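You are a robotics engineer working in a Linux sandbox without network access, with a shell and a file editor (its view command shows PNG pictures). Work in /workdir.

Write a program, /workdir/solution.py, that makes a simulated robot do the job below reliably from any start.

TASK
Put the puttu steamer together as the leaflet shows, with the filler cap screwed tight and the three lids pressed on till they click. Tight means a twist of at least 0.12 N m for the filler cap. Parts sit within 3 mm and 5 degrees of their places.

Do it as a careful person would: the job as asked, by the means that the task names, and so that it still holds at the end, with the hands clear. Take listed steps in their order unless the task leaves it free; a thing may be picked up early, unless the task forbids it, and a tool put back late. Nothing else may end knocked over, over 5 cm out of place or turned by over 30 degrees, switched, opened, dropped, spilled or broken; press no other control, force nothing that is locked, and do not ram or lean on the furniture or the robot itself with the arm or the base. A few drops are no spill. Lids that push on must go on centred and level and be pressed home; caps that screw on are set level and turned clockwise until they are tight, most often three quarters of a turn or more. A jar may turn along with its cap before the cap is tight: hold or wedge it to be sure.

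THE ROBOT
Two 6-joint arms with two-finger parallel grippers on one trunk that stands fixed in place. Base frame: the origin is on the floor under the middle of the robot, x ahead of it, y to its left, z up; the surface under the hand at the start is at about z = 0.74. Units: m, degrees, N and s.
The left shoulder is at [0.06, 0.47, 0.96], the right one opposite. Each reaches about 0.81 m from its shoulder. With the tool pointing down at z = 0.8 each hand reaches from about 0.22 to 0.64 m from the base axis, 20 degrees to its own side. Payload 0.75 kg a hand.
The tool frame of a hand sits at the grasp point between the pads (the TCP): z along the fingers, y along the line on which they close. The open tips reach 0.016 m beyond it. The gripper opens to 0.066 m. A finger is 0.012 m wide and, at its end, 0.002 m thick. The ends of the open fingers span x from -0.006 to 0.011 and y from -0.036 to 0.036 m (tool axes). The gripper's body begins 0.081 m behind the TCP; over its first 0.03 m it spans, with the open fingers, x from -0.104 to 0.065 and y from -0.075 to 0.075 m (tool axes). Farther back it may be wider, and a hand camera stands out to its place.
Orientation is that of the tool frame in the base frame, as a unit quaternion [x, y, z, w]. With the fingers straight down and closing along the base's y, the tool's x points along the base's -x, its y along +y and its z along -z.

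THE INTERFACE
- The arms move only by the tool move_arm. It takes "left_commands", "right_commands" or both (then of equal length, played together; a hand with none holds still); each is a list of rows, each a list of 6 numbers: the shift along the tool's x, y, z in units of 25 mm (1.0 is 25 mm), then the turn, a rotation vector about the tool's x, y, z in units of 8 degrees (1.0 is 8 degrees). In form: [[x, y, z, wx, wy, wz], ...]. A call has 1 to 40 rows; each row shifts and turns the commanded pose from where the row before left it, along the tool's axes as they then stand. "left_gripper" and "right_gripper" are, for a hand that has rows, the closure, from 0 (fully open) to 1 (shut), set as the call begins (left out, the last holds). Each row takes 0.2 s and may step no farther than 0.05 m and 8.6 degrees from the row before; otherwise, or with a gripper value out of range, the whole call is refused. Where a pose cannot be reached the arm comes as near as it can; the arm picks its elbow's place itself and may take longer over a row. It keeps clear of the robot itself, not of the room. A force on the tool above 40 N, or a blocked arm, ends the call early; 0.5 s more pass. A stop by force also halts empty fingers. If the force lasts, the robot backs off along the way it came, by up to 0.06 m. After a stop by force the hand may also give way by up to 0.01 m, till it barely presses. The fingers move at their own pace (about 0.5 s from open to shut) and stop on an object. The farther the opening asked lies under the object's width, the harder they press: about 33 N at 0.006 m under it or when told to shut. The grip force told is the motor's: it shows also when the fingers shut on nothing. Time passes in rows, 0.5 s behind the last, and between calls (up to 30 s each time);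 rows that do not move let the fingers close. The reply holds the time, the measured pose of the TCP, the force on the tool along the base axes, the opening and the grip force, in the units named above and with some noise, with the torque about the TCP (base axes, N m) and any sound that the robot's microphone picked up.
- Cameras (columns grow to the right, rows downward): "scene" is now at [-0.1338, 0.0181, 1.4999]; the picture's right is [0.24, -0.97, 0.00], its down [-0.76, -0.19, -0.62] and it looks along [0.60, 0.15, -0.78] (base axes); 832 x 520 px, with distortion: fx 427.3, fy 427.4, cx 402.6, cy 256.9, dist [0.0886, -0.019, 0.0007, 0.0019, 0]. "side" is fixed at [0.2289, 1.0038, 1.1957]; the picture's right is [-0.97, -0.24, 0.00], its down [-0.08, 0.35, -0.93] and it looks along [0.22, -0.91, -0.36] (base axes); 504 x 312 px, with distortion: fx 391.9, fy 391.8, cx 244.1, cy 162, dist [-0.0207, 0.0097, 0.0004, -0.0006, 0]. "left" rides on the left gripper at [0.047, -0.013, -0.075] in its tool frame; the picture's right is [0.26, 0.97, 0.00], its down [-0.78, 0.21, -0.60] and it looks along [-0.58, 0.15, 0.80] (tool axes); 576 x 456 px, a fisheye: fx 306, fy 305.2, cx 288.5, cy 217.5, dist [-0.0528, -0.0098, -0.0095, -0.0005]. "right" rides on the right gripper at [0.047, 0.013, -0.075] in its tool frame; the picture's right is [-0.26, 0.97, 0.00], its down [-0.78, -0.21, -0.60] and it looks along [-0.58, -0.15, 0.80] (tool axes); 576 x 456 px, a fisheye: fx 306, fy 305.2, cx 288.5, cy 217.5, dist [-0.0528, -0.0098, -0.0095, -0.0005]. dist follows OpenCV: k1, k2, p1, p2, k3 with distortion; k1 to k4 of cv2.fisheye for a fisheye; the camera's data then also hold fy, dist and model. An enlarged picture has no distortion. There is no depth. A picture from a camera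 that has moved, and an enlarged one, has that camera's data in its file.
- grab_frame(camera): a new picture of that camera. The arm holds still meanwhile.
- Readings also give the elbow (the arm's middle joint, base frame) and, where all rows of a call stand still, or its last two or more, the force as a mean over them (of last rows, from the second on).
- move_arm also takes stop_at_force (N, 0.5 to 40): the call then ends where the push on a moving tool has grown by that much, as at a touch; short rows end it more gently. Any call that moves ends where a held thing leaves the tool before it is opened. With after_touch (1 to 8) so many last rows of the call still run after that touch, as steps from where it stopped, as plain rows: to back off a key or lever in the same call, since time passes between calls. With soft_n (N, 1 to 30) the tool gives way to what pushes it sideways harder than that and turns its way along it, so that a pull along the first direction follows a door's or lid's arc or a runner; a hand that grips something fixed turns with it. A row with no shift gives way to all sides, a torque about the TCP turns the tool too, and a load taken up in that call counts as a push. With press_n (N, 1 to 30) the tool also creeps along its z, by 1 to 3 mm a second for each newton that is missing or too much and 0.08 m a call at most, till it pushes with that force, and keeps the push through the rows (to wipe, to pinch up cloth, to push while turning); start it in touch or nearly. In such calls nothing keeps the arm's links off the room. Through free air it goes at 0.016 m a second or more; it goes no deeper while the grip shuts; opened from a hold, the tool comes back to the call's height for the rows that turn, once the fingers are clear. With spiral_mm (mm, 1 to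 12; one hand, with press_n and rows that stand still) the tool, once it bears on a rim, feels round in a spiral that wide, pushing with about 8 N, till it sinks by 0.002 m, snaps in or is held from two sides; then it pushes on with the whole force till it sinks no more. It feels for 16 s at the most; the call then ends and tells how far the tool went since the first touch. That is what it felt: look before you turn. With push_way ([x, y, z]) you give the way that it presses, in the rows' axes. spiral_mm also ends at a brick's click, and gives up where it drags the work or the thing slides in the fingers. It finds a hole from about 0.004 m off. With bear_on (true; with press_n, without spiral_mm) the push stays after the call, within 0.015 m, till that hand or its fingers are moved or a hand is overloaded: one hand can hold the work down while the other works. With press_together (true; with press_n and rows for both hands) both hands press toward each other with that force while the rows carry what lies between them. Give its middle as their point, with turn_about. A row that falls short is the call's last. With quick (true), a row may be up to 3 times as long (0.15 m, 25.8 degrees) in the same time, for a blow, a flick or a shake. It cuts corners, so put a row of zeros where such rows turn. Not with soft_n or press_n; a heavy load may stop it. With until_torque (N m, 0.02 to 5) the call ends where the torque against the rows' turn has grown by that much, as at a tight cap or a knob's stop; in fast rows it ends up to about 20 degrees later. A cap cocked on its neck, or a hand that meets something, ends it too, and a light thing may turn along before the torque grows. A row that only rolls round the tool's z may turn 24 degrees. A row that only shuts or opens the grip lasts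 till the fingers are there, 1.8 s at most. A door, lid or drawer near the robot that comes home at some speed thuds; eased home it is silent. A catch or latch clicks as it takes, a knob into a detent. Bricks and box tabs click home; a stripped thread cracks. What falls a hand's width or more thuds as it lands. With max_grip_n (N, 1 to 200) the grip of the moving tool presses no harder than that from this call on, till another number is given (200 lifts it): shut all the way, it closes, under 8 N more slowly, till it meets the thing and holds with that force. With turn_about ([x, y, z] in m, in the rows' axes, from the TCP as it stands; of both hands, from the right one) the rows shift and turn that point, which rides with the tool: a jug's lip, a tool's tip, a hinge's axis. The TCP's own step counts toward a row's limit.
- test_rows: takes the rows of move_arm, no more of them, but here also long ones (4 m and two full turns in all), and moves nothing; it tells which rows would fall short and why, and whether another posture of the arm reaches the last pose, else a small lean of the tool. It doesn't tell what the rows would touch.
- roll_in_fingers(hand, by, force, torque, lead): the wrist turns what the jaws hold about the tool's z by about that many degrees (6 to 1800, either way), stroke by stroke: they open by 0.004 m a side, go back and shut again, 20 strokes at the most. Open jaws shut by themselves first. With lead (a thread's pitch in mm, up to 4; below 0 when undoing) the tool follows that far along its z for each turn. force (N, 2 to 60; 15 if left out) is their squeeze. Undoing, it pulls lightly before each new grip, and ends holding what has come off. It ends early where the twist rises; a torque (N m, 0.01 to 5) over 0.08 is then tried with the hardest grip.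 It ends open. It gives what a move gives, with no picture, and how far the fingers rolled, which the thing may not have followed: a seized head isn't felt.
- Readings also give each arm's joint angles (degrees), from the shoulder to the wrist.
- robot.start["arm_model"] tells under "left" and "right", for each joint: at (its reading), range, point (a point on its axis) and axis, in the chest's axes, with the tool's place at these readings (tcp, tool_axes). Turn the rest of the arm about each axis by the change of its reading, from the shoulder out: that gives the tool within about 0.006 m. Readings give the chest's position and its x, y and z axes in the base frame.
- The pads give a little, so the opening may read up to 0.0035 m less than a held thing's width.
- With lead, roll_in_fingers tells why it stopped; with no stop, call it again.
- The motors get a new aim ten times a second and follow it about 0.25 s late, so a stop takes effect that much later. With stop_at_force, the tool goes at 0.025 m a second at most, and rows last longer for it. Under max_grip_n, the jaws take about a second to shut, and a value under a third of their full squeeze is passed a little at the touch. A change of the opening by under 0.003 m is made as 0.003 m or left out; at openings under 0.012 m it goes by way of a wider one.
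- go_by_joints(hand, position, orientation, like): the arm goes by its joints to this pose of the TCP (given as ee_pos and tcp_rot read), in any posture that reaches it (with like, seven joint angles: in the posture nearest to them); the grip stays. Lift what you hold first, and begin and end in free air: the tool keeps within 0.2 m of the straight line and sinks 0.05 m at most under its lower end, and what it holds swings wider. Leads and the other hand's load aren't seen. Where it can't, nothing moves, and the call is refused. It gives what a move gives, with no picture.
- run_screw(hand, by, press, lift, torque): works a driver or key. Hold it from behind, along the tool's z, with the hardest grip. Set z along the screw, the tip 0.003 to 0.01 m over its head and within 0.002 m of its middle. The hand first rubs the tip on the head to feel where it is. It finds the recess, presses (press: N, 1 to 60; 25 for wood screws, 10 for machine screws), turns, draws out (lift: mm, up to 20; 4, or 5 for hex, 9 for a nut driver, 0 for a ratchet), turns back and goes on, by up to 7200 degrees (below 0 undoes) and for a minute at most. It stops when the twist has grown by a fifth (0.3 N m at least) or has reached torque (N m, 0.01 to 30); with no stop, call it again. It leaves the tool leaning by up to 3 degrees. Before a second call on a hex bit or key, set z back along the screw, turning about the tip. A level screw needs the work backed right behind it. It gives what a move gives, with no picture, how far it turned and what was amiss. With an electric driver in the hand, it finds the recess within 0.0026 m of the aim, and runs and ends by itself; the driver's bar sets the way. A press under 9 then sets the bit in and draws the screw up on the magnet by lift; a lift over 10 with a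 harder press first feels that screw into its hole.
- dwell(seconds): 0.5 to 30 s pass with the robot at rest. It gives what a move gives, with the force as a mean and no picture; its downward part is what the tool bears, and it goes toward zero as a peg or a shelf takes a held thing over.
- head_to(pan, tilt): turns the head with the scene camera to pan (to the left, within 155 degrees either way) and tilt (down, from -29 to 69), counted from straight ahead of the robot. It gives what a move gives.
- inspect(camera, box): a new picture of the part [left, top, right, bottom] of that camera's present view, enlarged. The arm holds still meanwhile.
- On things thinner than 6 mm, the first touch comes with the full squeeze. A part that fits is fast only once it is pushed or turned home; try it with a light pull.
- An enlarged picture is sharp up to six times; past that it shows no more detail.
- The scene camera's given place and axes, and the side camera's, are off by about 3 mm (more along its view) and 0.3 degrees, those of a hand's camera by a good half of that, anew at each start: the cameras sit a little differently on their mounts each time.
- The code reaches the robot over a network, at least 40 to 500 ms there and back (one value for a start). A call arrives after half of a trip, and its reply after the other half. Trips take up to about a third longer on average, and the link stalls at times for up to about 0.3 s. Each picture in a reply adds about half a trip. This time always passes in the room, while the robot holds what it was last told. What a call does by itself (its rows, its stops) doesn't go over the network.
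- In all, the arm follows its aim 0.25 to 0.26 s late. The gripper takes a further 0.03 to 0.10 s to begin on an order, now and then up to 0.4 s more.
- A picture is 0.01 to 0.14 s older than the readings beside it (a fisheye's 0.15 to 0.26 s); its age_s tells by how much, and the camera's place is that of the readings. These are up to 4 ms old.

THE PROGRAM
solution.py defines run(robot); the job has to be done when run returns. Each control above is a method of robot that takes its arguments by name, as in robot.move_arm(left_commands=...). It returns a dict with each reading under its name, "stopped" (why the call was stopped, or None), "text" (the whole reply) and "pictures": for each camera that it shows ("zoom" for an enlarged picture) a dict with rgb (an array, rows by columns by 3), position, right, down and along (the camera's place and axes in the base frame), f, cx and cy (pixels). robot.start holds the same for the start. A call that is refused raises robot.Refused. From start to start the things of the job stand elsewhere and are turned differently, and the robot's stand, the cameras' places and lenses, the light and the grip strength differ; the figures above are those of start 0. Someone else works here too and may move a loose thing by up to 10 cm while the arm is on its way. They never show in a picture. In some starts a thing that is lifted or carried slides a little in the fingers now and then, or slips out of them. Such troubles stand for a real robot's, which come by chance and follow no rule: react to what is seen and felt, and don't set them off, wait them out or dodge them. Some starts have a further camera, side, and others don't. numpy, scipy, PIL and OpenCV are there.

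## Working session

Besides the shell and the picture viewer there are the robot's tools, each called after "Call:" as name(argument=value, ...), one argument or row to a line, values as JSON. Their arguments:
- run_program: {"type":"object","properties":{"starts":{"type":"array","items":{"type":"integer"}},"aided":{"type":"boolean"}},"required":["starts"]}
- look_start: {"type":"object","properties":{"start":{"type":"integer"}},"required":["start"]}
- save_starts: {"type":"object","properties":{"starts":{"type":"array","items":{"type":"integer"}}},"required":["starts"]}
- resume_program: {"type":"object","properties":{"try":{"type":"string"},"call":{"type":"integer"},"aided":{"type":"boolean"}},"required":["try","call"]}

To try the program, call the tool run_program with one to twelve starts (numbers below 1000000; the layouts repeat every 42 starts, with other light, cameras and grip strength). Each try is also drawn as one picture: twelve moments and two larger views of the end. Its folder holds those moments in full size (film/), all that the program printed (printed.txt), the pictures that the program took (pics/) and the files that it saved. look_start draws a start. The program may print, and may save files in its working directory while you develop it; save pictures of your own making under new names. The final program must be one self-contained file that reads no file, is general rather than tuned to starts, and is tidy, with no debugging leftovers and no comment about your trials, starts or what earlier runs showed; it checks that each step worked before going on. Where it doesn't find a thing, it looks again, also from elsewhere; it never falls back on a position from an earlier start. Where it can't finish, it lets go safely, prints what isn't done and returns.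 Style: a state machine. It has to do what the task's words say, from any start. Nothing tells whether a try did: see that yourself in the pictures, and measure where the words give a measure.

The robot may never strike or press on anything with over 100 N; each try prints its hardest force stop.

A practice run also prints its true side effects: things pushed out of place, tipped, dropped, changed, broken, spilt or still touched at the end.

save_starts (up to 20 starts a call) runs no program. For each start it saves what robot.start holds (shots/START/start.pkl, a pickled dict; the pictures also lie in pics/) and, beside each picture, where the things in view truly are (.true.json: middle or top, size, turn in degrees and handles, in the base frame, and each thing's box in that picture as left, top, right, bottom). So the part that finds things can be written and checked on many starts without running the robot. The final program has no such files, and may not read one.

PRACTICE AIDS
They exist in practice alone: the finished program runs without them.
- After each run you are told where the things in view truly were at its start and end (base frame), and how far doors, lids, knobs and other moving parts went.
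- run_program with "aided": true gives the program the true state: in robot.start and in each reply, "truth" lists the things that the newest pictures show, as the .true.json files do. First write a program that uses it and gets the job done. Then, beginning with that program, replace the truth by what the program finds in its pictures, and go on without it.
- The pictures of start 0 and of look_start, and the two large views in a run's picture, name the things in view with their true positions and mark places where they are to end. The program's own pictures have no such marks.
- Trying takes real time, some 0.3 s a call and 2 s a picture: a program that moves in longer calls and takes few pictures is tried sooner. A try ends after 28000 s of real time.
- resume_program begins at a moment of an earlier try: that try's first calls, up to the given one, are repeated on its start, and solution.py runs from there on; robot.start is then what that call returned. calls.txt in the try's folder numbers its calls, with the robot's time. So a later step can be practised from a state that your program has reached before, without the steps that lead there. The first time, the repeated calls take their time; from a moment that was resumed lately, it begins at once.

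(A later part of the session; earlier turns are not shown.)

Call:
run_program(
  starts=[150,151,152,153,154,155,156,180,186,191],
)

```text
start 150: the program ran to its end; ended at 1052 s after 531 calls; force stops 0; side effects: none; picture: runs/044_start150/film.png
truly, at the start (base frame, m): puttu pot middle [0.492, 0.178, 0.794], turned 90.0 degrees; nozzle plate middle [0.517, 0.396, 0.774], turned -75.0 degrees; sealing ring middle [0.309, 0.396, 0.755], turned -86.0 degrees; puttu tube middle [0.567, 0.018, 0.827], turned 90.0 degrees; coir sleeve middle [0.457, 0.018, 0.777], turned 90.0 degrees; stemmed sieve middle [0.584, 0.578, 0.814], turned -68.0 degrees; sealing ring middle [0.308, 0.585, 0.755], turned -14.0 degrees; puttu tube middle [0.529, -0.075, 0.827], turned 87.0 degrees; coir sleeve middle [0.457, -0.077, 0.777], turned 90.0 degrees; stemmed sieve middle [0.487, 0.553, 0.814], turned 90.0 degrees; sealing ring middle [0.349, 0.211, 0.755], turned 94.0 degrees; puttu tube middle [0.52, -0.164, 0.827], turned 85.0 degrees; coir sleeve middle [0.428, -0.171, 0.777], turned 175.0 degrees; stemmed sieve middle [0.336, 0.506, 0.814], turned 173.0 degrees; filler cap middle [0.333, 0.103, 0.759], turned -147.0 degrees; tube lid middle [0.318, 0.031, 0.765], turned 167.0 degrees
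truly, at the end (base frame, m): puttu pot middle [0.492, 0.176, 0.794], turned 87.0 degrees; nozzle plate middle [0.493, 0.176, 0.852], turned -78.0 degrees; sealing ring middle [0.544, 0.188, 0.843], turned -66.0 degrees; puttu tube middle [0.544, 0.188, 0.922], turned 102.0 degrees; coir sleeve middle [0.544, 0.188, 0.917], turned 91.0 degrees; stemmed sieve middle [0.459, 0.213, 0.922], turned -112.0 degrees; sealing ring middle [0.477, 0.126, 0.843], turned -94.0 degrees; puttu tube middle [0.478, 0.126, 0.922], turned 99.0 degrees; coir sleeve middle [0.458, 0.214, 0.917], turned 100.0 degrees; stemmed sieve middle [0.477, 0.126, 0.922], turned 163.0 degrees; sealing ring middle [0.458, 0.214, 0.843], turned 133.0 degrees; puttu tube middle [0.458, 0.214, 0.922], turned 126.0 degrees; coir sleeve middle [0.478, 0.126, 0.917], turned -95.0 degrees; stemmed sieve middle [0.543, 0.187, 0.922], turned -116.0 degrees; filler cap middle [0.493, 0.176, 0.873], turned -23.0 degrees; tube lid middle [0.544, 0.188, 1.003], turned -171.0 degrees
approach: the sleeve is not where it was
The steamer is put together.

start 151: the program ran to its end; ended at 1220 s after 572 calls; force stops 0; side effects: none; picture: runs/044_start151/film.png
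truly, at the start (base frame, m): puttu pot middle [0.491, 0.183, 0.794], turned 89.0 degrees; nozzle plate middle [0.521, 0.401, 0.774], turned -76.0 degrees; sealing ring middle [0.332, 0.499, 0.755], turned -35.0 degrees; puttu tube middle [0.563, 0.022, 0.827], turned 89.0 degrees; coir sleeve middle [0.477, 0.018, 0.777], turned -121.0 degrees; stemmed sieve middle [0.586, 0.576, 0.814], turned 76.0 degrees; sealing ring middle [0.335, 0.385, 0.755], turned -176.0 degrees; puttu tube middle [0.592, -0.053, 0.827], turned 87.0 degrees; coir sleeve middle [0.448, -0.106, 0.777], turned 149.0 degrees; stemmed sieve middle [0.511, 0.561, 0.814], turned 37.0 degrees; sealing ring middle [0.328, 0.262, 0.755], turned -119.0 degrees; puttu tube middle [0.578, -0.19, 0.827], turned 92.0 degrees; coir sleeve middle [0.476, -0.202, 0.777], turned -165.0 degrees; stemmed sieve middle [0.413, 0.581, 0.814], turned 9.0 degrees; filler cap middle [0.295, 0.119, 0.759], turned 164.0 degrees; tube lid middle [0.334, 0.055, 0.765], turned -1.0 degrees
truly, at the end (base frame, m): puttu pot middle [0.488, 0.186, 0.794], turned 87.0 degrees; nozzle plate middle [0.489, 0.187, 0.852], turned -74.0 degrees; sealing ring middle [0.538, 0.203, 0.843], turned -89.0 degrees; puttu tube middle [0.539, 0.201, 0.922], turned 96.0 degrees; coir sleeve middle [0.539, 0.201, 0.917], turned -113.0 degrees; stemmed sieve middle [0.451, 0.222, 0.922], turned 23.0 degrees; sealing ring middle [0.476, 0.137, 0.843], turned 168.0 degrees; puttu tube middle [0.477, 0.137, 0.922], turned 124.0 degrees; coir sleeve middle [0.478, 0.137, 0.917], turned -134.0 degrees; stemmed sieve middle [0.476, 0.137, 0.922], turned -125.0 degrees; sealing ring middle [0.45, 0.224, 0.843], turned -114.0 degrees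; puttu tube middle [0.451, 0.223, 0.922], turned 148.0 degrees; coir sleeve middle [0.451, 0.223, 0.917], turned -88.0 degrees; stemmed sieve middle [0.537, 0.201, 0.922], turned 86.0 degrees; filler cap middle [0.489, 0.187, 0.873], turned -116.0 degrees; tube lid middle [0.539, 0.201, 1.003], turned 126.0 degrees
approach: the plate is not where it was
start_thread: the cap doesn't take the thread
The steamer is put together.

start 152: the program ran to its end; ended at 1100 s after 566 calls; force stops 0; side effects: none; picture: runs/044_start152/film.png
truly, at the start (base frame, m): puttu pot middle [0.495, 0.174, 0.794], turned 90.0 degrees; nozzle plate middle [0.497, 0.413, 0.774], turned 8.0 degrees; sealing ring middle [0.323, 0.57, 0.755], turned -178.0 degrees; puttu tube middle [0.57, 0.014, 0.827], turned 90.0 degrees; coir sleeve middle [0.46, 0.014, 0.777], turned 90.0 degrees; stemmed sieve middle [0.598, 0.575, 0.814], turned -32.0 degrees; sealing ring middle [0.35, 0.389, 0.755], turned -161.0 degrees; puttu tube middle [0.568, -0.063, 0.827], turned -100.0 degrees; coir sleeve middle [0.43, -0.099, 0.777], turned -99.0 degrees; stemmed sieve middle [0.491, 0.549, 0.814], turned 90.0 degrees; sealing ring middle [0.347, 0.285, 0.755], turned 90.0 degrees; puttu tube middle [0.575, -0.223, 0.827], turned -19.0 degrees; coir sleeve middle [0.481, -0.208, 0.777], turned 73.0 degrees; stemmed sieve middle [0.411, 0.549, 0.814], turned 90.0 degrees; filler cap middle [0.344, 0.217, 0.759], turned 111.0 degrees; tube lid middle [0.322, 0.042, 0.765], turned -162.0 degrees
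truly, at the end (base frame, m): puttu pot middle [0.49, 0.175, 0.794], turned 87.0 degrees; nozzle plate middle [0.489, 0.176, 0.852], turned -58.0 degrees; sealing ring middle [0.49, 0.123, 0.843], turned 122.0 degrees; puttu tube middle [0.491, 0.125, 0.922], turned 93.0 degrees; coir sleeve middle [0.491, 0.125, 0.917], turned 102.0 degrees; stemmed sieve middle [0.444, 0.199, 0.922], turned -66.0 degrees; sealing ring middle [0.533, 0.203, 0.843], turned 139.0 degrees; puttu tube middle [0.533, 0.204, 0.922], turned -50.0 degrees; coir sleeve middle [0.534, 0.204, 0.917], turned -128.0 degrees; stemmed sieve middle [0.533, 0.205, 0.922], turned -67.0 degrees; sealing ring middle [0.444, 0.201, 0.843], turned 49.0 degrees; puttu tube middle [0.444, 0.2, 0.922], turned 32.0 degrees; coir sleeve middle [0.444, 0.2, 0.917], turned 100.0 degrees; stemmed sieve middle [0.492, 0.124, 0.922], turned -87.0 degrees; filler cap middle [0.489, 0.176, 0.873], turned -157.0 degrees; tube lid middle [0.491, 0.125, 1.003], turned 110.0 degrees
grasp: the fingers don't get round the tube
carry: the left arm was stopped: stopped in row 6 (left hand): the held thing left the tool; the commanded pose is now the measured one
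The steamer is put together.

start 153: the program ran to its end; ended at 1441 s after 629 calls; force stops 0; side effects: none; picture: runs/044_start153/film.png
truly, at the start (base frame, m): puttu pot middle [0.492, 0.078, 0.794], turned 90.0 degrees; nozzle plate middle [0.517, 0.296, 0.774], turned -75.0 degrees; sealing ring middle [0.318, 0.451, 0.755], turned -17.0 degrees; puttu tube middle [0.567, -0.082, 0.827], turned 90.0 degrees; coir sleeve middle [0.474, -0.075, 0.777], turned -28.0 degrees; stemmed sieve middle [0.567, 0.453, 0.814], turned 90.0 degrees; sealing ring middle [0.344, 0.278, 0.755], turned 90.0 degrees; puttu tube middle [0.578, -0.171, 0.827], turned -18.0 degrees; coir sleeve middle [0.48, -0.234, 0.777], turned -120.0 degrees; stemmed sieve middle [0.472, 0.468, 0.814], turned 168.0 degrees; sealing ring middle [0.344, 0.188, 0.755], turned 90.0 degrees; puttu tube middle [0.591, -0.327, 0.827], turned -171.0 degrees; coir sleeve middle [0.508, -0.331, 0.777], turned 73.0 degrees; stemmed sieve middle [0.404, 0.485, 0.814], turned 170.0 degrees; filler cap middle [0.335, 0.012, 0.759], turned -161.0 degrees; tube lid middle [0.352, -0.082, 0.765], turned 90.0 degrees
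truly, at the end (base frame, m): puttu pot middle [0.482, 0.093, 0.794], turned 86.0 degrees; nozzle plate middle [0.483, 0.094, 0.852], turned -86.0 degrees; sealing ring middle [0.534, 0.098, 0.843], turned -120.0 degrees; puttu tube middle [0.535, 0.098, 0.922], turned 144.0 degrees; coir sleeve middle [0.535, 0.098, 0.917], turned -77.0 degrees; stemmed sieve middle [0.456, 0.137, 0.922], turned 55.0 degrees; sealing ring middle [0.461, 0.047, 0.843], turned 161.0 degrees; puttu tube middle [0.46, 0.047, 0.922], turned 25.0 degrees; coir sleeve middle [0.461, 0.047, 0.917], turned -56.0 degrees; stemmed sieve middle [0.461, 0.046, 0.922], turned -8.0 degrees; sealing ring middle [0.454, 0.137, 0.843], turned 102.0 degrees; puttu tube middle [0.454, 0.137, 0.922], turned -105.0 degrees; coir sleeve middle [0.455, 0.137, 0.917], turned 127.0 degrees; stemmed sieve middle [0.535, 0.098, 0.922], turned -5.0 degrees; filler cap middle [0.483, 0.094, 0.873], turned -123.0 degrees; tube lid middle [0.535, 0.098, 1.003], turned 113.0 degrees
The steamer is put together.

start 154: the program ran to its end; ended at 1265 s after 548 calls; force stops 0; side effects: none; picture: runs/044_start154/film.png
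truly, at the start (base frame, m): puttu pot middle [0.442, 0.228, 0.794], turned 90.0 degrees; nozzle plate middle [0.467, 0.446, 0.774], turned -75.0 degrees; sealing ring middle [0.294, 0.518, 0.755], turned 90.0 degrees; puttu tube middle [0.517, 0.068, 0.827], turned 90.0 degrees; coir sleeve middle [0.411, 0.058, 0.777], turned 95.0 degrees; stemmed sieve middle [0.512, 0.631, 0.814], turned -65.0 degrees; sealing ring middle [0.29, 0.413, 0.755], turned 87.0 degrees; puttu tube middle [0.555, -0.005, 0.827], turned -173.0 degrees; coir sleeve middle [0.422, -0.078, 0.777], turned 166.0 degrees; stemmed sieve middle [0.437, 0.603, 0.814], turned 90.0 degrees; sealing ring middle [0.295, 0.299, 0.755], turned -4.0 degrees; puttu tube middle [0.55, -0.146, 0.827], turned 97.0 degrees; coir sleeve middle [0.389, -0.171, 0.777], turned 41.0 degrees; stemmed sieve middle [0.321, 0.62, 0.814], turned -99.0 degrees; filler cap middle [0.28, 0.202, 0.759], turned -64.0 degrees; tube lid middle [0.283, 0.127, 0.765], turned 135.0 degrees
truly, at the end (base frame, m): puttu pot middle [0.43, 0.235, 0.794], turned 88.0 degrees; nozzle plate middle [0.431, 0.236, 0.852], turned -74.0 degrees; sealing ring middle [0.418, 0.185, 0.843], turned 76.0 degrees; puttu tube middle [0.481, 0.251, 0.922], turned 107.0 degrees; coir sleeve middle [0.48, 0.251, 0.917], turned -78.0 degrees; stemmed sieve middle [0.393, 0.271, 0.922], turned -88.0 degrees; sealing ring middle [0.481, 0.25, 0.843], turned 74.0 degrees; puttu tube middle [0.418, 0.186, 0.922], turned -177.0 degrees; coir sleeve middle [0.419, 0.186, 0.917], turned -88.0 degrees; stemmed sieve middle [0.419, 0.186, 0.922], turned 107.0 degrees; sealing ring middle [0.394, 0.271, 0.843], turned 40.0 degrees; puttu tube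 middle [0.393, 0.271, 0.922], turned 142.0 degrees; coir sleeve middle [0.394, 0.27, 0.917], turned 7.0 degrees; stemmed sieve middle [0.482, 0.25, 0.922], turned -67.0 degrees; filler cap middle [0.431, 0.236, 0.873], turned 9.0 degrees; tube lid middle [0.481, 0.251, 1.003], turned 66.0 degrees
approach: the plate is not where it was
lower: the sleeve doesn't go down
lower: the sleeve doesn't go down
lower: the sleeve doesn't go down
The steamer is put together.

start 155: the program ran to its end; ended at 1070 s after 528 calls; force stops 0; side effects: none; picture: runs/044_start155/film.png
truly, at the start (base frame, m): puttu pot middle [0.493, 0.19, 0.794], turned 92.0 degrees; nozzle plate middle [0.511, 0.409, 0.774], turned -73.0 degrees; sealing ring middle [0.331, 0.373, 0.755], turned 77.0 degrees; puttu tube middle [0.605, 0.008, 0.827], turned 116.0 degrees; coir sleeve middle [0.463, 0.029, 0.777], turned 92.0 degrees; stemmed sieve middle [0.389, 0.567, 0.814], turned -55.0 degrees; sealing ring middle [0.35, 0.176, 0.755], turned 105.0 degrees; puttu tube middle [0.622, -0.078, 0.827], turned 109.0 degrees; coir sleeve middle [0.466, -0.066, 0.777], turned 92.0 degrees; stemmed sieve middle [0.476, 0.564, 0.814], turned 92.0 degrees; sealing ring middle [0.335, 0.285, 0.755], turned -53.0 degrees; puttu tube middle [0.547, -0.212, 0.827], turned -91.0 degrees; coir sleeve middle [0.46, -0.201, 0.777], turned -76.0 degrees; stemmed sieve middle [0.315, 0.573, 0.814], turned -32.0 degrees; filler cap middle [0.301, -0.04, 0.759], turned -53.0 degrees; tube lid middle [0.355, -0.133, 0.765], turned -165.0 degrees
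truly, at the end (base frame, m): puttu pot middle [0.485, 0.19, 0.794], turned 88.0 degrees; nozzle plate middle [0.484, 0.189, 0.852], turned -76.0 degrees; sealing ring middle [0.535, 0.201, 0.843], turned 38.0 degrees; puttu tube middle [0.535, 0.202, 0.922], turned 120.0 degrees; coir sleeve middle [0.536, 0.202, 0.917], turned 95.0 degrees; stemmed sieve middle [0.469, 0.139, 0.922], turned -1.0 degrees; sealing ring middle [0.448, 0.227, 0.843], turned 108.0 degrees; puttu tube middle [0.469, 0.14, 0.922], turned 153.0 degrees; coir sleeve middle [0.47, 0.14, 0.917], turned 165.0 degrees; stemmed sieve middle [0.449, 0.226, 0.922], turned 126.0 degrees; sealing ring middle [0.47, 0.139, 0.843], turned -129.0 degrees; puttu tube middle [0.448, 0.226, 0.922], turned -37.0 degrees; coir sleeve middle [0.449, 0.226, 0.917], turned -60.0 degrees; stemmed sieve middle [0.534, 0.202, 0.922], turned 43.0 degrees; filler cap middle [0.484, 0.189, 0.873], turned 62.0 degrees; tube lid middle [0.469, 0.14, 1.003], turned -142.0 degrees
The steamer is put together.

start 156: the program ran to its end; ended at 1079 s after 548 calls; force stops 0; side effects: none; picture: runs/044_start156/film.png
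truly, at the start (base frame, m): puttu pot middle [0.48, 0.116, 0.794], turned 90.0 degrees; nozzle plate middle [0.505, 0.334, 0.774], turned -75.0 degrees; sealing ring middle [0.3, 0.416, 0.755], turned -20.0 degrees; puttu tube middle [0.555, -0.044, 0.827], turned 90.0 degrees; coir sleeve middle [0.445, -0.044, 0.777], turned 90.0 degrees; stemmed sieve middle [0.555, 0.491, 0.814], turned 90.0 degrees; sealing ring middle [0.318, 0.302, 0.755], turned -98.0 degrees; puttu tube middle [0.555, -0.139, 0.827], turned 90.0 degrees; coir sleeve middle [0.415, -0.136, 0.777], turned -94.0 degrees; stemmed sieve middle [0.478, 0.524, 0.814], turned 44.0 degrees; sealing ring middle [0.332, 0.226, 0.755], turned 90.0 degrees; puttu tube middle [0.595, -0.262, 0.827], turned -35.0 degrees; coir sleeve middle [0.474, -0.238, 0.777], turned -54.0 degrees; stemmed sieve middle [0.38, 0.503, 0.814], turned 21.0 degrees; filler cap middle [0.35, 0.071, 0.759], turned 110.0 degrees; tube lid middle [0.337, 0.009, 0.765], turned 86.0 degrees
truly, at the end (base frame, m): puttu pot middle [0.482, 0.123, 0.794], turned 94.0 degrees; nozzle plate middle [0.482, 0.123, 0.852], turned -69.0 degrees; sealing ring middle [0.53, 0.142, 0.843], turned -125.0 degrees; puttu tube middle [0.531, 0.141, 0.922], turned 96.0 degrees; coir sleeve middle [0.531, 0.142, 0.917], turned 87.0 degrees; stemmed sieve middle [0.442, 0.157, 0.922], turned 47.0 degrees; sealing ring middle [0.474, 0.073, 0.843], turned 151.0 degrees; puttu tube middle [0.474, 0.072, 0.922], turned 118.0 degrees; coir sleeve middle [0.473, 0.072, 0.917], turned -19.0 degrees; stemmed sieve middle [0.475, 0.071, 0.922], turned -125.0 degrees; sealing ring middle [0.441, 0.156, 0.843], turned 34.0 degrees; puttu tube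 middle [0.442, 0.156, 0.922], turned 15.0 degrees; coir sleeve middle [0.443, 0.156, 0.917], turned -54.0 degrees; stemmed sieve middle [0.532, 0.141, 0.922], turned -138.0 degrees; filler cap middle [0.482, 0.123, 0.873], turned 11.0 degrees; tube lid middle [0.531, 0.141, 1.003], turned 107.0 degrees
The steamer is put together.

start 180: the program ran to its end; ended at 1150 s after 541 calls; force stops 0; side effects: none; picture: runs/044_start180/film.png
truly, at the start (base frame, m): puttu pot middle [0.492, 0.178, 0.794], turned 90.0 degrees; nozzle plate middle [0.517, 0.396, 0.774], turned -75.0 degrees; sealing ring middle [0.344, 0.468, 0.755], turned 90.0 degrees; puttu tube middle [0.543, 0.017, 0.827], turned 93.0 degrees; coir sleeve middle [0.457, 0.018, 0.777], turned 90.0 degrees; stemmed sieve middle [0.543, 0.568, 0.814], turned -156.0 degrees; sealing ring middle [0.344, 0.378, 0.755], turned 90.0 degrees; puttu tube middle [0.559, -0.085, 0.827], turned 149.0 degrees; coir sleeve middle [0.438, -0.066, 0.777], turned -79.0 degrees; stemmed sieve middle [0.46, 0.569, 0.814], turned -49.0 degrees; sealing ring middle [0.33, 0.216, 0.755], turned -116.0 degrees; puttu tube middle [0.569, -0.189, 0.827], turned -171.0 degrees; coir sleeve middle [0.474, -0.18, 0.777], turned -148.0 degrees; stemmed sieve middle [0.387, 0.579, 0.814], turned 170.0 degrees; filler cap middle [0.317, 0.116, 0.759], turned 20.0 degrees; tube lid middle [0.337, 0.027, 0.765], turned -180.0 degrees
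truly, at the end (base frame, m): puttu pot middle [0.488, 0.185, 0.794], turned 89.0 degrees; nozzle plate middle [0.489, 0.186, 0.852], turned -76.0 degrees; sealing ring middle [0.54, 0.198, 0.843], turned 56.0 degrees; puttu tube middle [0.54, 0.198, 0.922], turned 107.0 degrees; coir sleeve middle [0.474, 0.136, 0.917], turned 105.0 degrees; stemmed sieve middle [0.453, 0.224, 0.922], turned 149.0 degrees; sealing ring middle [0.474, 0.137, 0.843], turned 70.0 degrees; puttu tube middle [0.474, 0.136, 0.922], turned -177.0 degrees; coir sleeve middle [0.54, 0.198, 0.917], turned -85.0 degrees; stemmed sieve middle [0.474, 0.136, 0.922], turned 15.0 degrees; sealing ring middle [0.454, 0.223, 0.843], turned -97.0 degrees; puttu tube middle [0.454, 0.224, 0.922], turned -19.0 degrees; coir sleeve middle [0.454, 0.223, 0.917], turned -154.0 degrees; stemmed sieve middle [0.539, 0.197, 0.922], turned -119.0 degrees; filler cap middle [0.489, 0.186, 0.873], turned 130.0 degrees; tube lid middle [0.54, 0.198, 1.003], turned -158.0 degrees
check: the ring doesn't sit in its place
The steamer is put together.

start 186: the program ran to its end; ended at 1380 s after 689 calls; force stops 0; side effects: none; picture: runs/044_start186/film.png
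truly, at the start (base frame, m): puttu pot middle [0.485, 0.125, 0.794], turned 90.0 degrees; nozzle plate middle [0.514, 0.354, 0.774], turned 19.0 degrees; sealing ring middle [0.299, 0.419, 0.755], turned 2.0 degrees; puttu tube middle [0.662, -0.126, 0.815], turned -92.0 degrees; coir sleeve middle [0.45, -0.035, 0.777], turned 90.0 degrees; stemmed sieve middle [0.56, 0.5, 0.814], turned 90.0 degrees; sealing ring middle [0.337, 0.325, 0.755], turned 90.0 degrees; puttu tube middle [0.541, -0.132, 0.827], turned 167.0 degrees; coir sleeve middle [0.423, -0.139, 0.777], turned -5.0 degrees; stemmed sieve middle [0.324, 0.521, 0.814], turned 91.0 degrees; sealing ring middle [0.337, 0.235, 0.755], turned 90.0 degrees; puttu tube middle [0.56, -0.225, 0.827], turned 90.0 degrees; coir sleeve middle [0.437, -0.238, 0.777], turned 140.0 degrees; stemmed sieve middle [0.462, 0.529, 0.814], turned -158.0 degrees; filler cap middle [0.326, 0.042, 0.759], turned -140.0 degrees; tube lid middle [0.311, 0.134, 0.765], turned 47.0 degrees
truly, at the end (base frame, m): puttu pot middle [0.473, 0.127, 0.794], turned 91.0 degrees; nozzle plate middle [0.472, 0.126, 0.852], turned 44.0 degrees; sealing ring middle [0.523, 0.138, 0.843], turned -77.0 degrees; puttu tube middle [0.436, 0.164, 0.922], turned -48.0 degrees; coir sleeve middle [0.523, 0.139, 0.917], turned 105.0 degrees; stemmed sieve middle [0.436, 0.164, 0.922], turned 45.0 degrees; sealing ring middle [0.458, 0.076, 0.843], turned 60.0 degrees; puttu tube middle [0.524, 0.139, 0.922], turned -148.0 degrees; coir sleeve middle [0.459, 0.076, 0.917], turned 70.0 degrees; stemmed sieve middle [0.523, 0.139, 0.922], turned -64.0 degrees; sealing ring middle [0.436, 0.163, 0.843], turned 54.0 degrees; puttu tube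 middle [0.457, 0.076, 0.922], turned 136.0 degrees; coir sleeve middle [0.437, 0.163, 0.917], turned 175.0 degrees; stemmed sieve middle [0.457, 0.075, 0.922], turned 25.0 degrees; filler cap middle [0.472, 0.126, 0.873], turned -30.0 degrees; tube lid middle [0.524, 0.139, 1.003], turned 2.0 degrees
choose: no tube is to be seen
The steamer is put together.

start 191: the program ran to its end; ended at 1044 s after 537 calls; force stops 0; side effects: none; picture: runs/044_start191/film.png
truly, at the start (base frame, m): puttu pot middle [0.492, 0.178, 0.794], turned 90.0 degrees; nozzle plate middle [0.49, 0.4, 0.774], turned -9.0 degrees; sealing ring middle [0.321, 0.5, 0.755], turned -35.0 degrees; puttu tube middle [0.573, 0.005, 0.827], turned -78.0 degrees; coir sleeve middle [0.457, 0.018, 0.777], turned 90.0 degrees; stemmed sieve middle [0.604, 0.557, 0.814], turned 52.0 degrees; sealing ring middle [0.344, 0.378, 0.755], turned 90.0 degrees; puttu tube middle [0.655, -0.089, 0.815], turned 109.0 degrees; coir sleeve middle [0.457, -0.077, 0.777], turned 90.0 degrees; stemmed sieve middle [0.482, 0.572, 0.814], turned 14.0 degrees; sealing ring middle [0.344, 0.288, 0.755], turned 90.0 degrees; puttu tube middle [0.603, -0.183, 0.827], turned 114.0 degrees; coir sleeve middle [0.428, -0.189, 0.777], turned -81.0 degrees; stemmed sieve middle [0.416, 0.585, 0.814], turned 122.0 degrees; filler cap middle [0.35, 0.018, 0.759], turned 157.0 degrees; tube lid middle [0.326, 0.111, 0.765], turned 60.0 degrees
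truly, at the end (base frame, m): puttu pot middle [0.487, 0.179, 0.794], turned 88.0 degrees; nozzle plate middle [0.486, 0.18, 0.852], turned -60.0 degrees; sealing ring middle [0.485, 0.127, 0.843], turned -77.0 degrees; puttu tube middle [0.485, 0.128, 0.922], turned -79.0 degrees; coir sleeve middle [0.485, 0.128, 0.917], turned 121.0 degrees; stemmed sieve middle [0.441, 0.206, 0.922], turned 11.0 degrees; sealing ring middle [0.531, 0.205, 0.843], turned 45.0 degrees; puttu tube middle [0.531, 0.206, 0.922], turned 110.0 degrees; coir sleeve middle [0.531, 0.206, 0.917], turned 63.0 degrees; stemmed sieve middle [0.532, 0.206, 0.922], turned -136.0 degrees; sealing ring middle [0.441, 0.206, 0.843], turned 67.0 degrees; puttu tube middle [0.44, 0.206, 0.922], turned 165.0 degrees; coir sleeve middle [0.44, 0.205, 0.917], turned -54.0 degrees; stemmed sieve middle [0.485, 0.128, 0.922], turned -51.0 degrees; filler cap middle [0.486, 0.18, 0.873], turned -99.0 degrees; tube lid middle [0.485, 0.128, 1.003], turned 10.0 degrees
approach: the sleeve is not where it was
The steamer is put together.
```

```bash
cd /workdir; cmp solution.py tmp/final_044.py && cmp solution.py runs/044_start150/solution.py && echo same; grep -n "open(\|pickle\|note(\|truth" solution.py | head; python3 - <<'EOF'
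import glob,cv2,numpy as np,os
ims=[]
for s in (150,151,152,153,154,155,156,180,186,191):
    fs=sorted(glob.glob(f'/workdir/runs/044_start{s}/pics/*_zoom.png'),key=lambda f:int(os.path.basename(f).split('_')[0]))
    a=cv2.resize(cv2.imread(fs[-1]),(400,250),interpolation=cv2.INTER_AREA)
    b=cv2.resize(cv2.imread(sorted(glob.glob(f'/workdir/runs/044_start{s}/film/11_*'))[0]),(400,250),interpolation=cv2.INTER_AREA)
    cv2.putText(a,str(s),(5,22),0,.7,(0,255,255),2); ims.append(np.hstack([a,b]))
cv2.imwrite('/workdir/tmp/end.png',np.vstack([np.hstack(ims[i:i+2]) for i in range(0,10,2)]))
rows=[]
for s in (152,154,186):
    fs=sorted(glob.glob(f'/workdir/runs/044_start{s}/film/*'))
    ims=[]
    for f in fs[:1]+fs[4:11]:
        im=cv2.imread(f); h,w=im.shape[:2]; im=cv2.resize(im[int(.2*h):int(.8*h),int(.2*w):int(.8*w)],(480,300))
        cv2.putText(im,f'{s} '+os.path.basename(f)[3:-4],(5,22),0,.7,(0,255,255),2); ims.append(im)
    rows+= [np.hstack(ims[:4]),np.hstack(ims[4:])]
cv2.imwrite('/workdir/tmp/tr.png',np.vstack(rows))
EOF
```

```text
same
537:# How far the truth may be from the readings: each joint's zero, the give of four joints per N m, and the arm's place.
```

View /workdir/tmp/end.png

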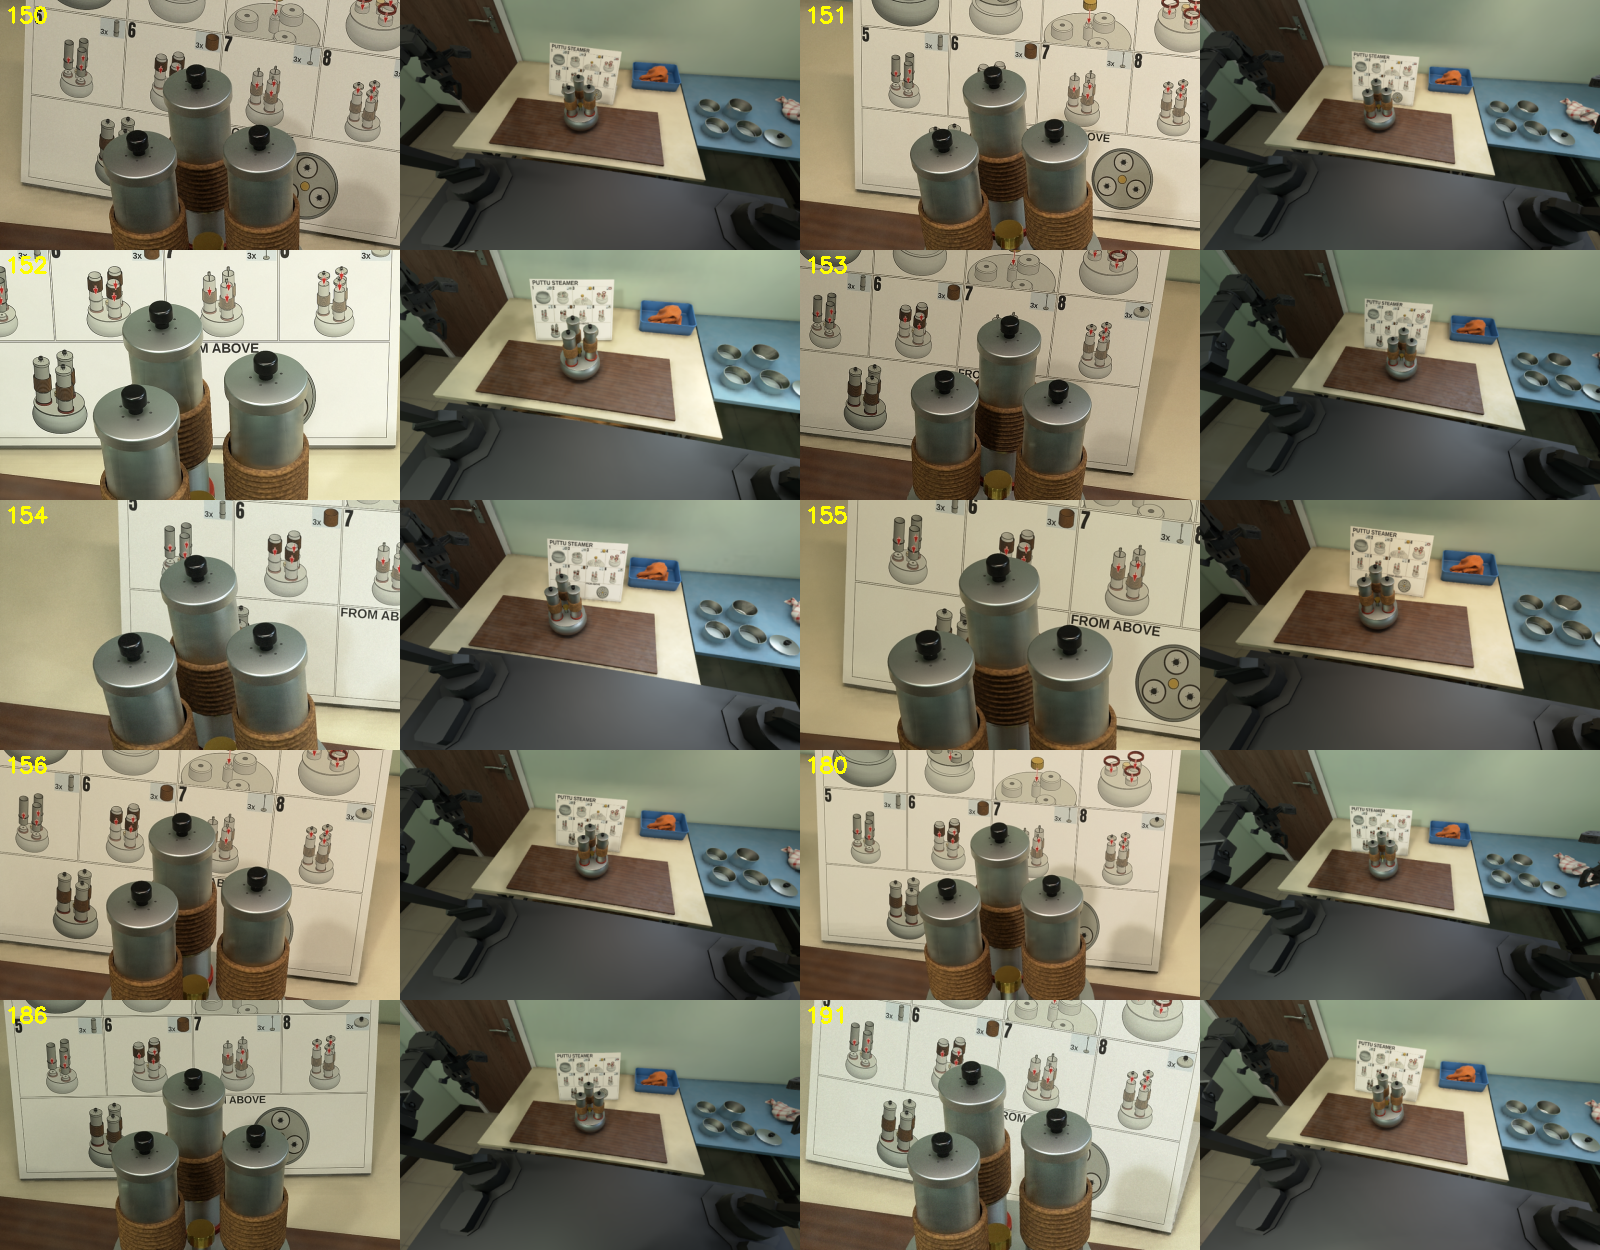

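View /workdir/tmp/tr.png

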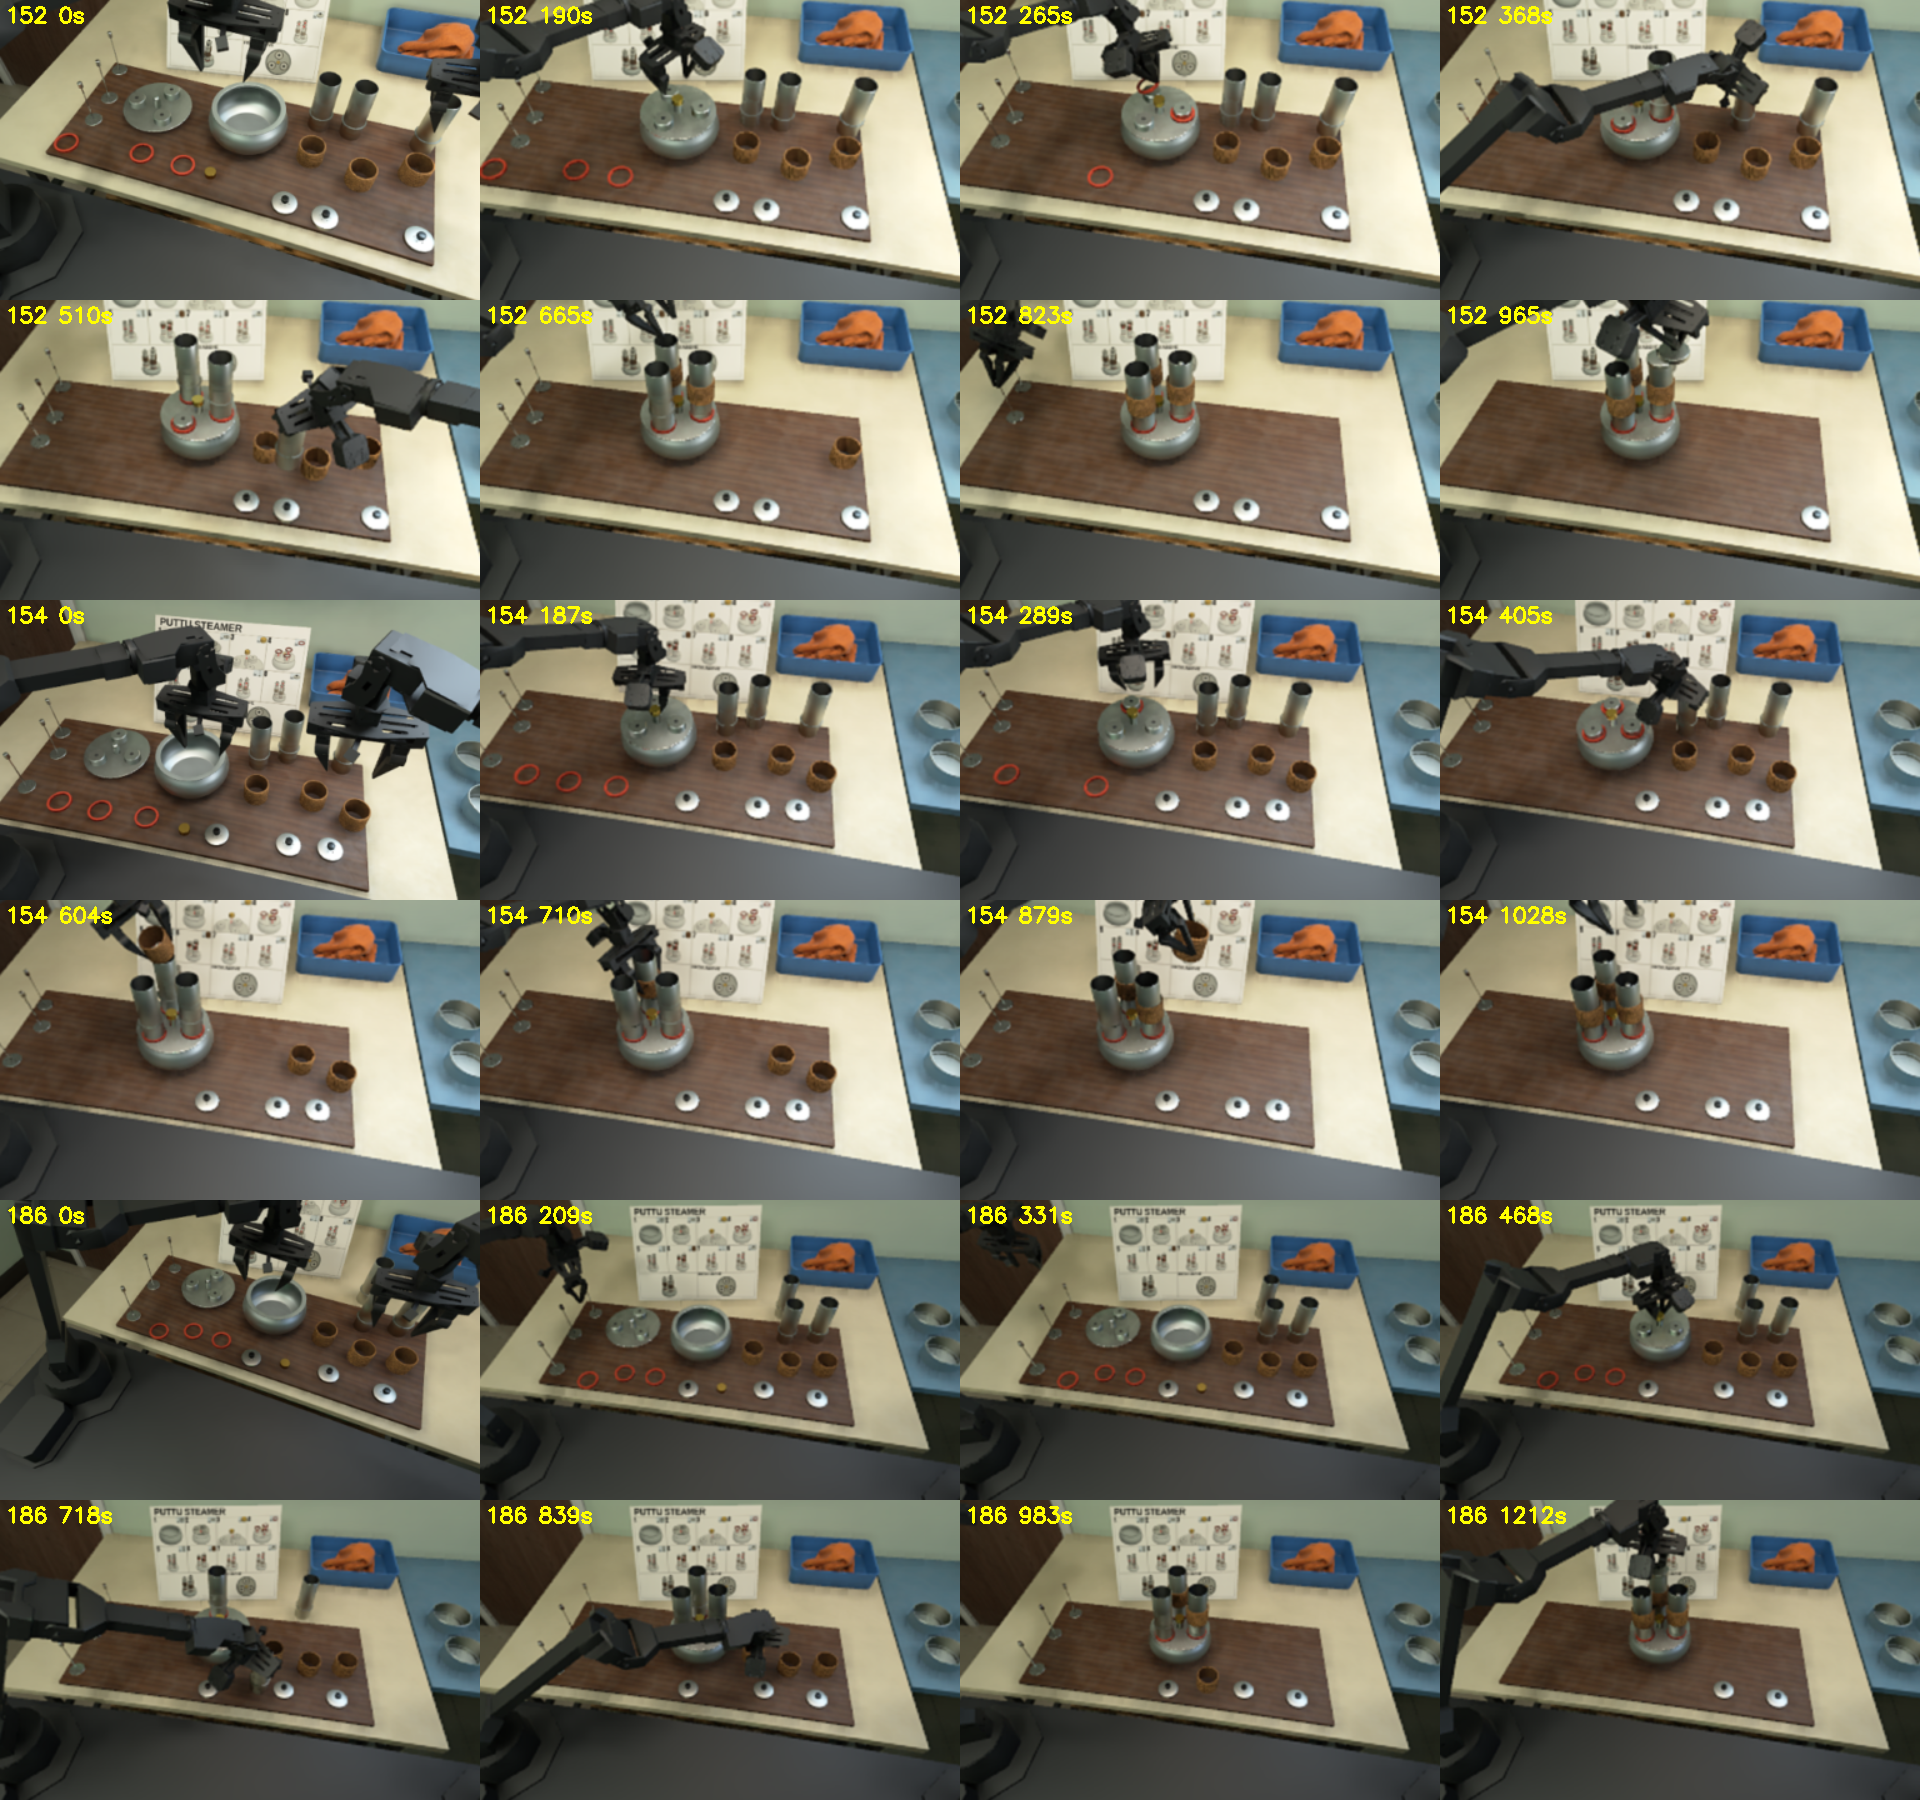

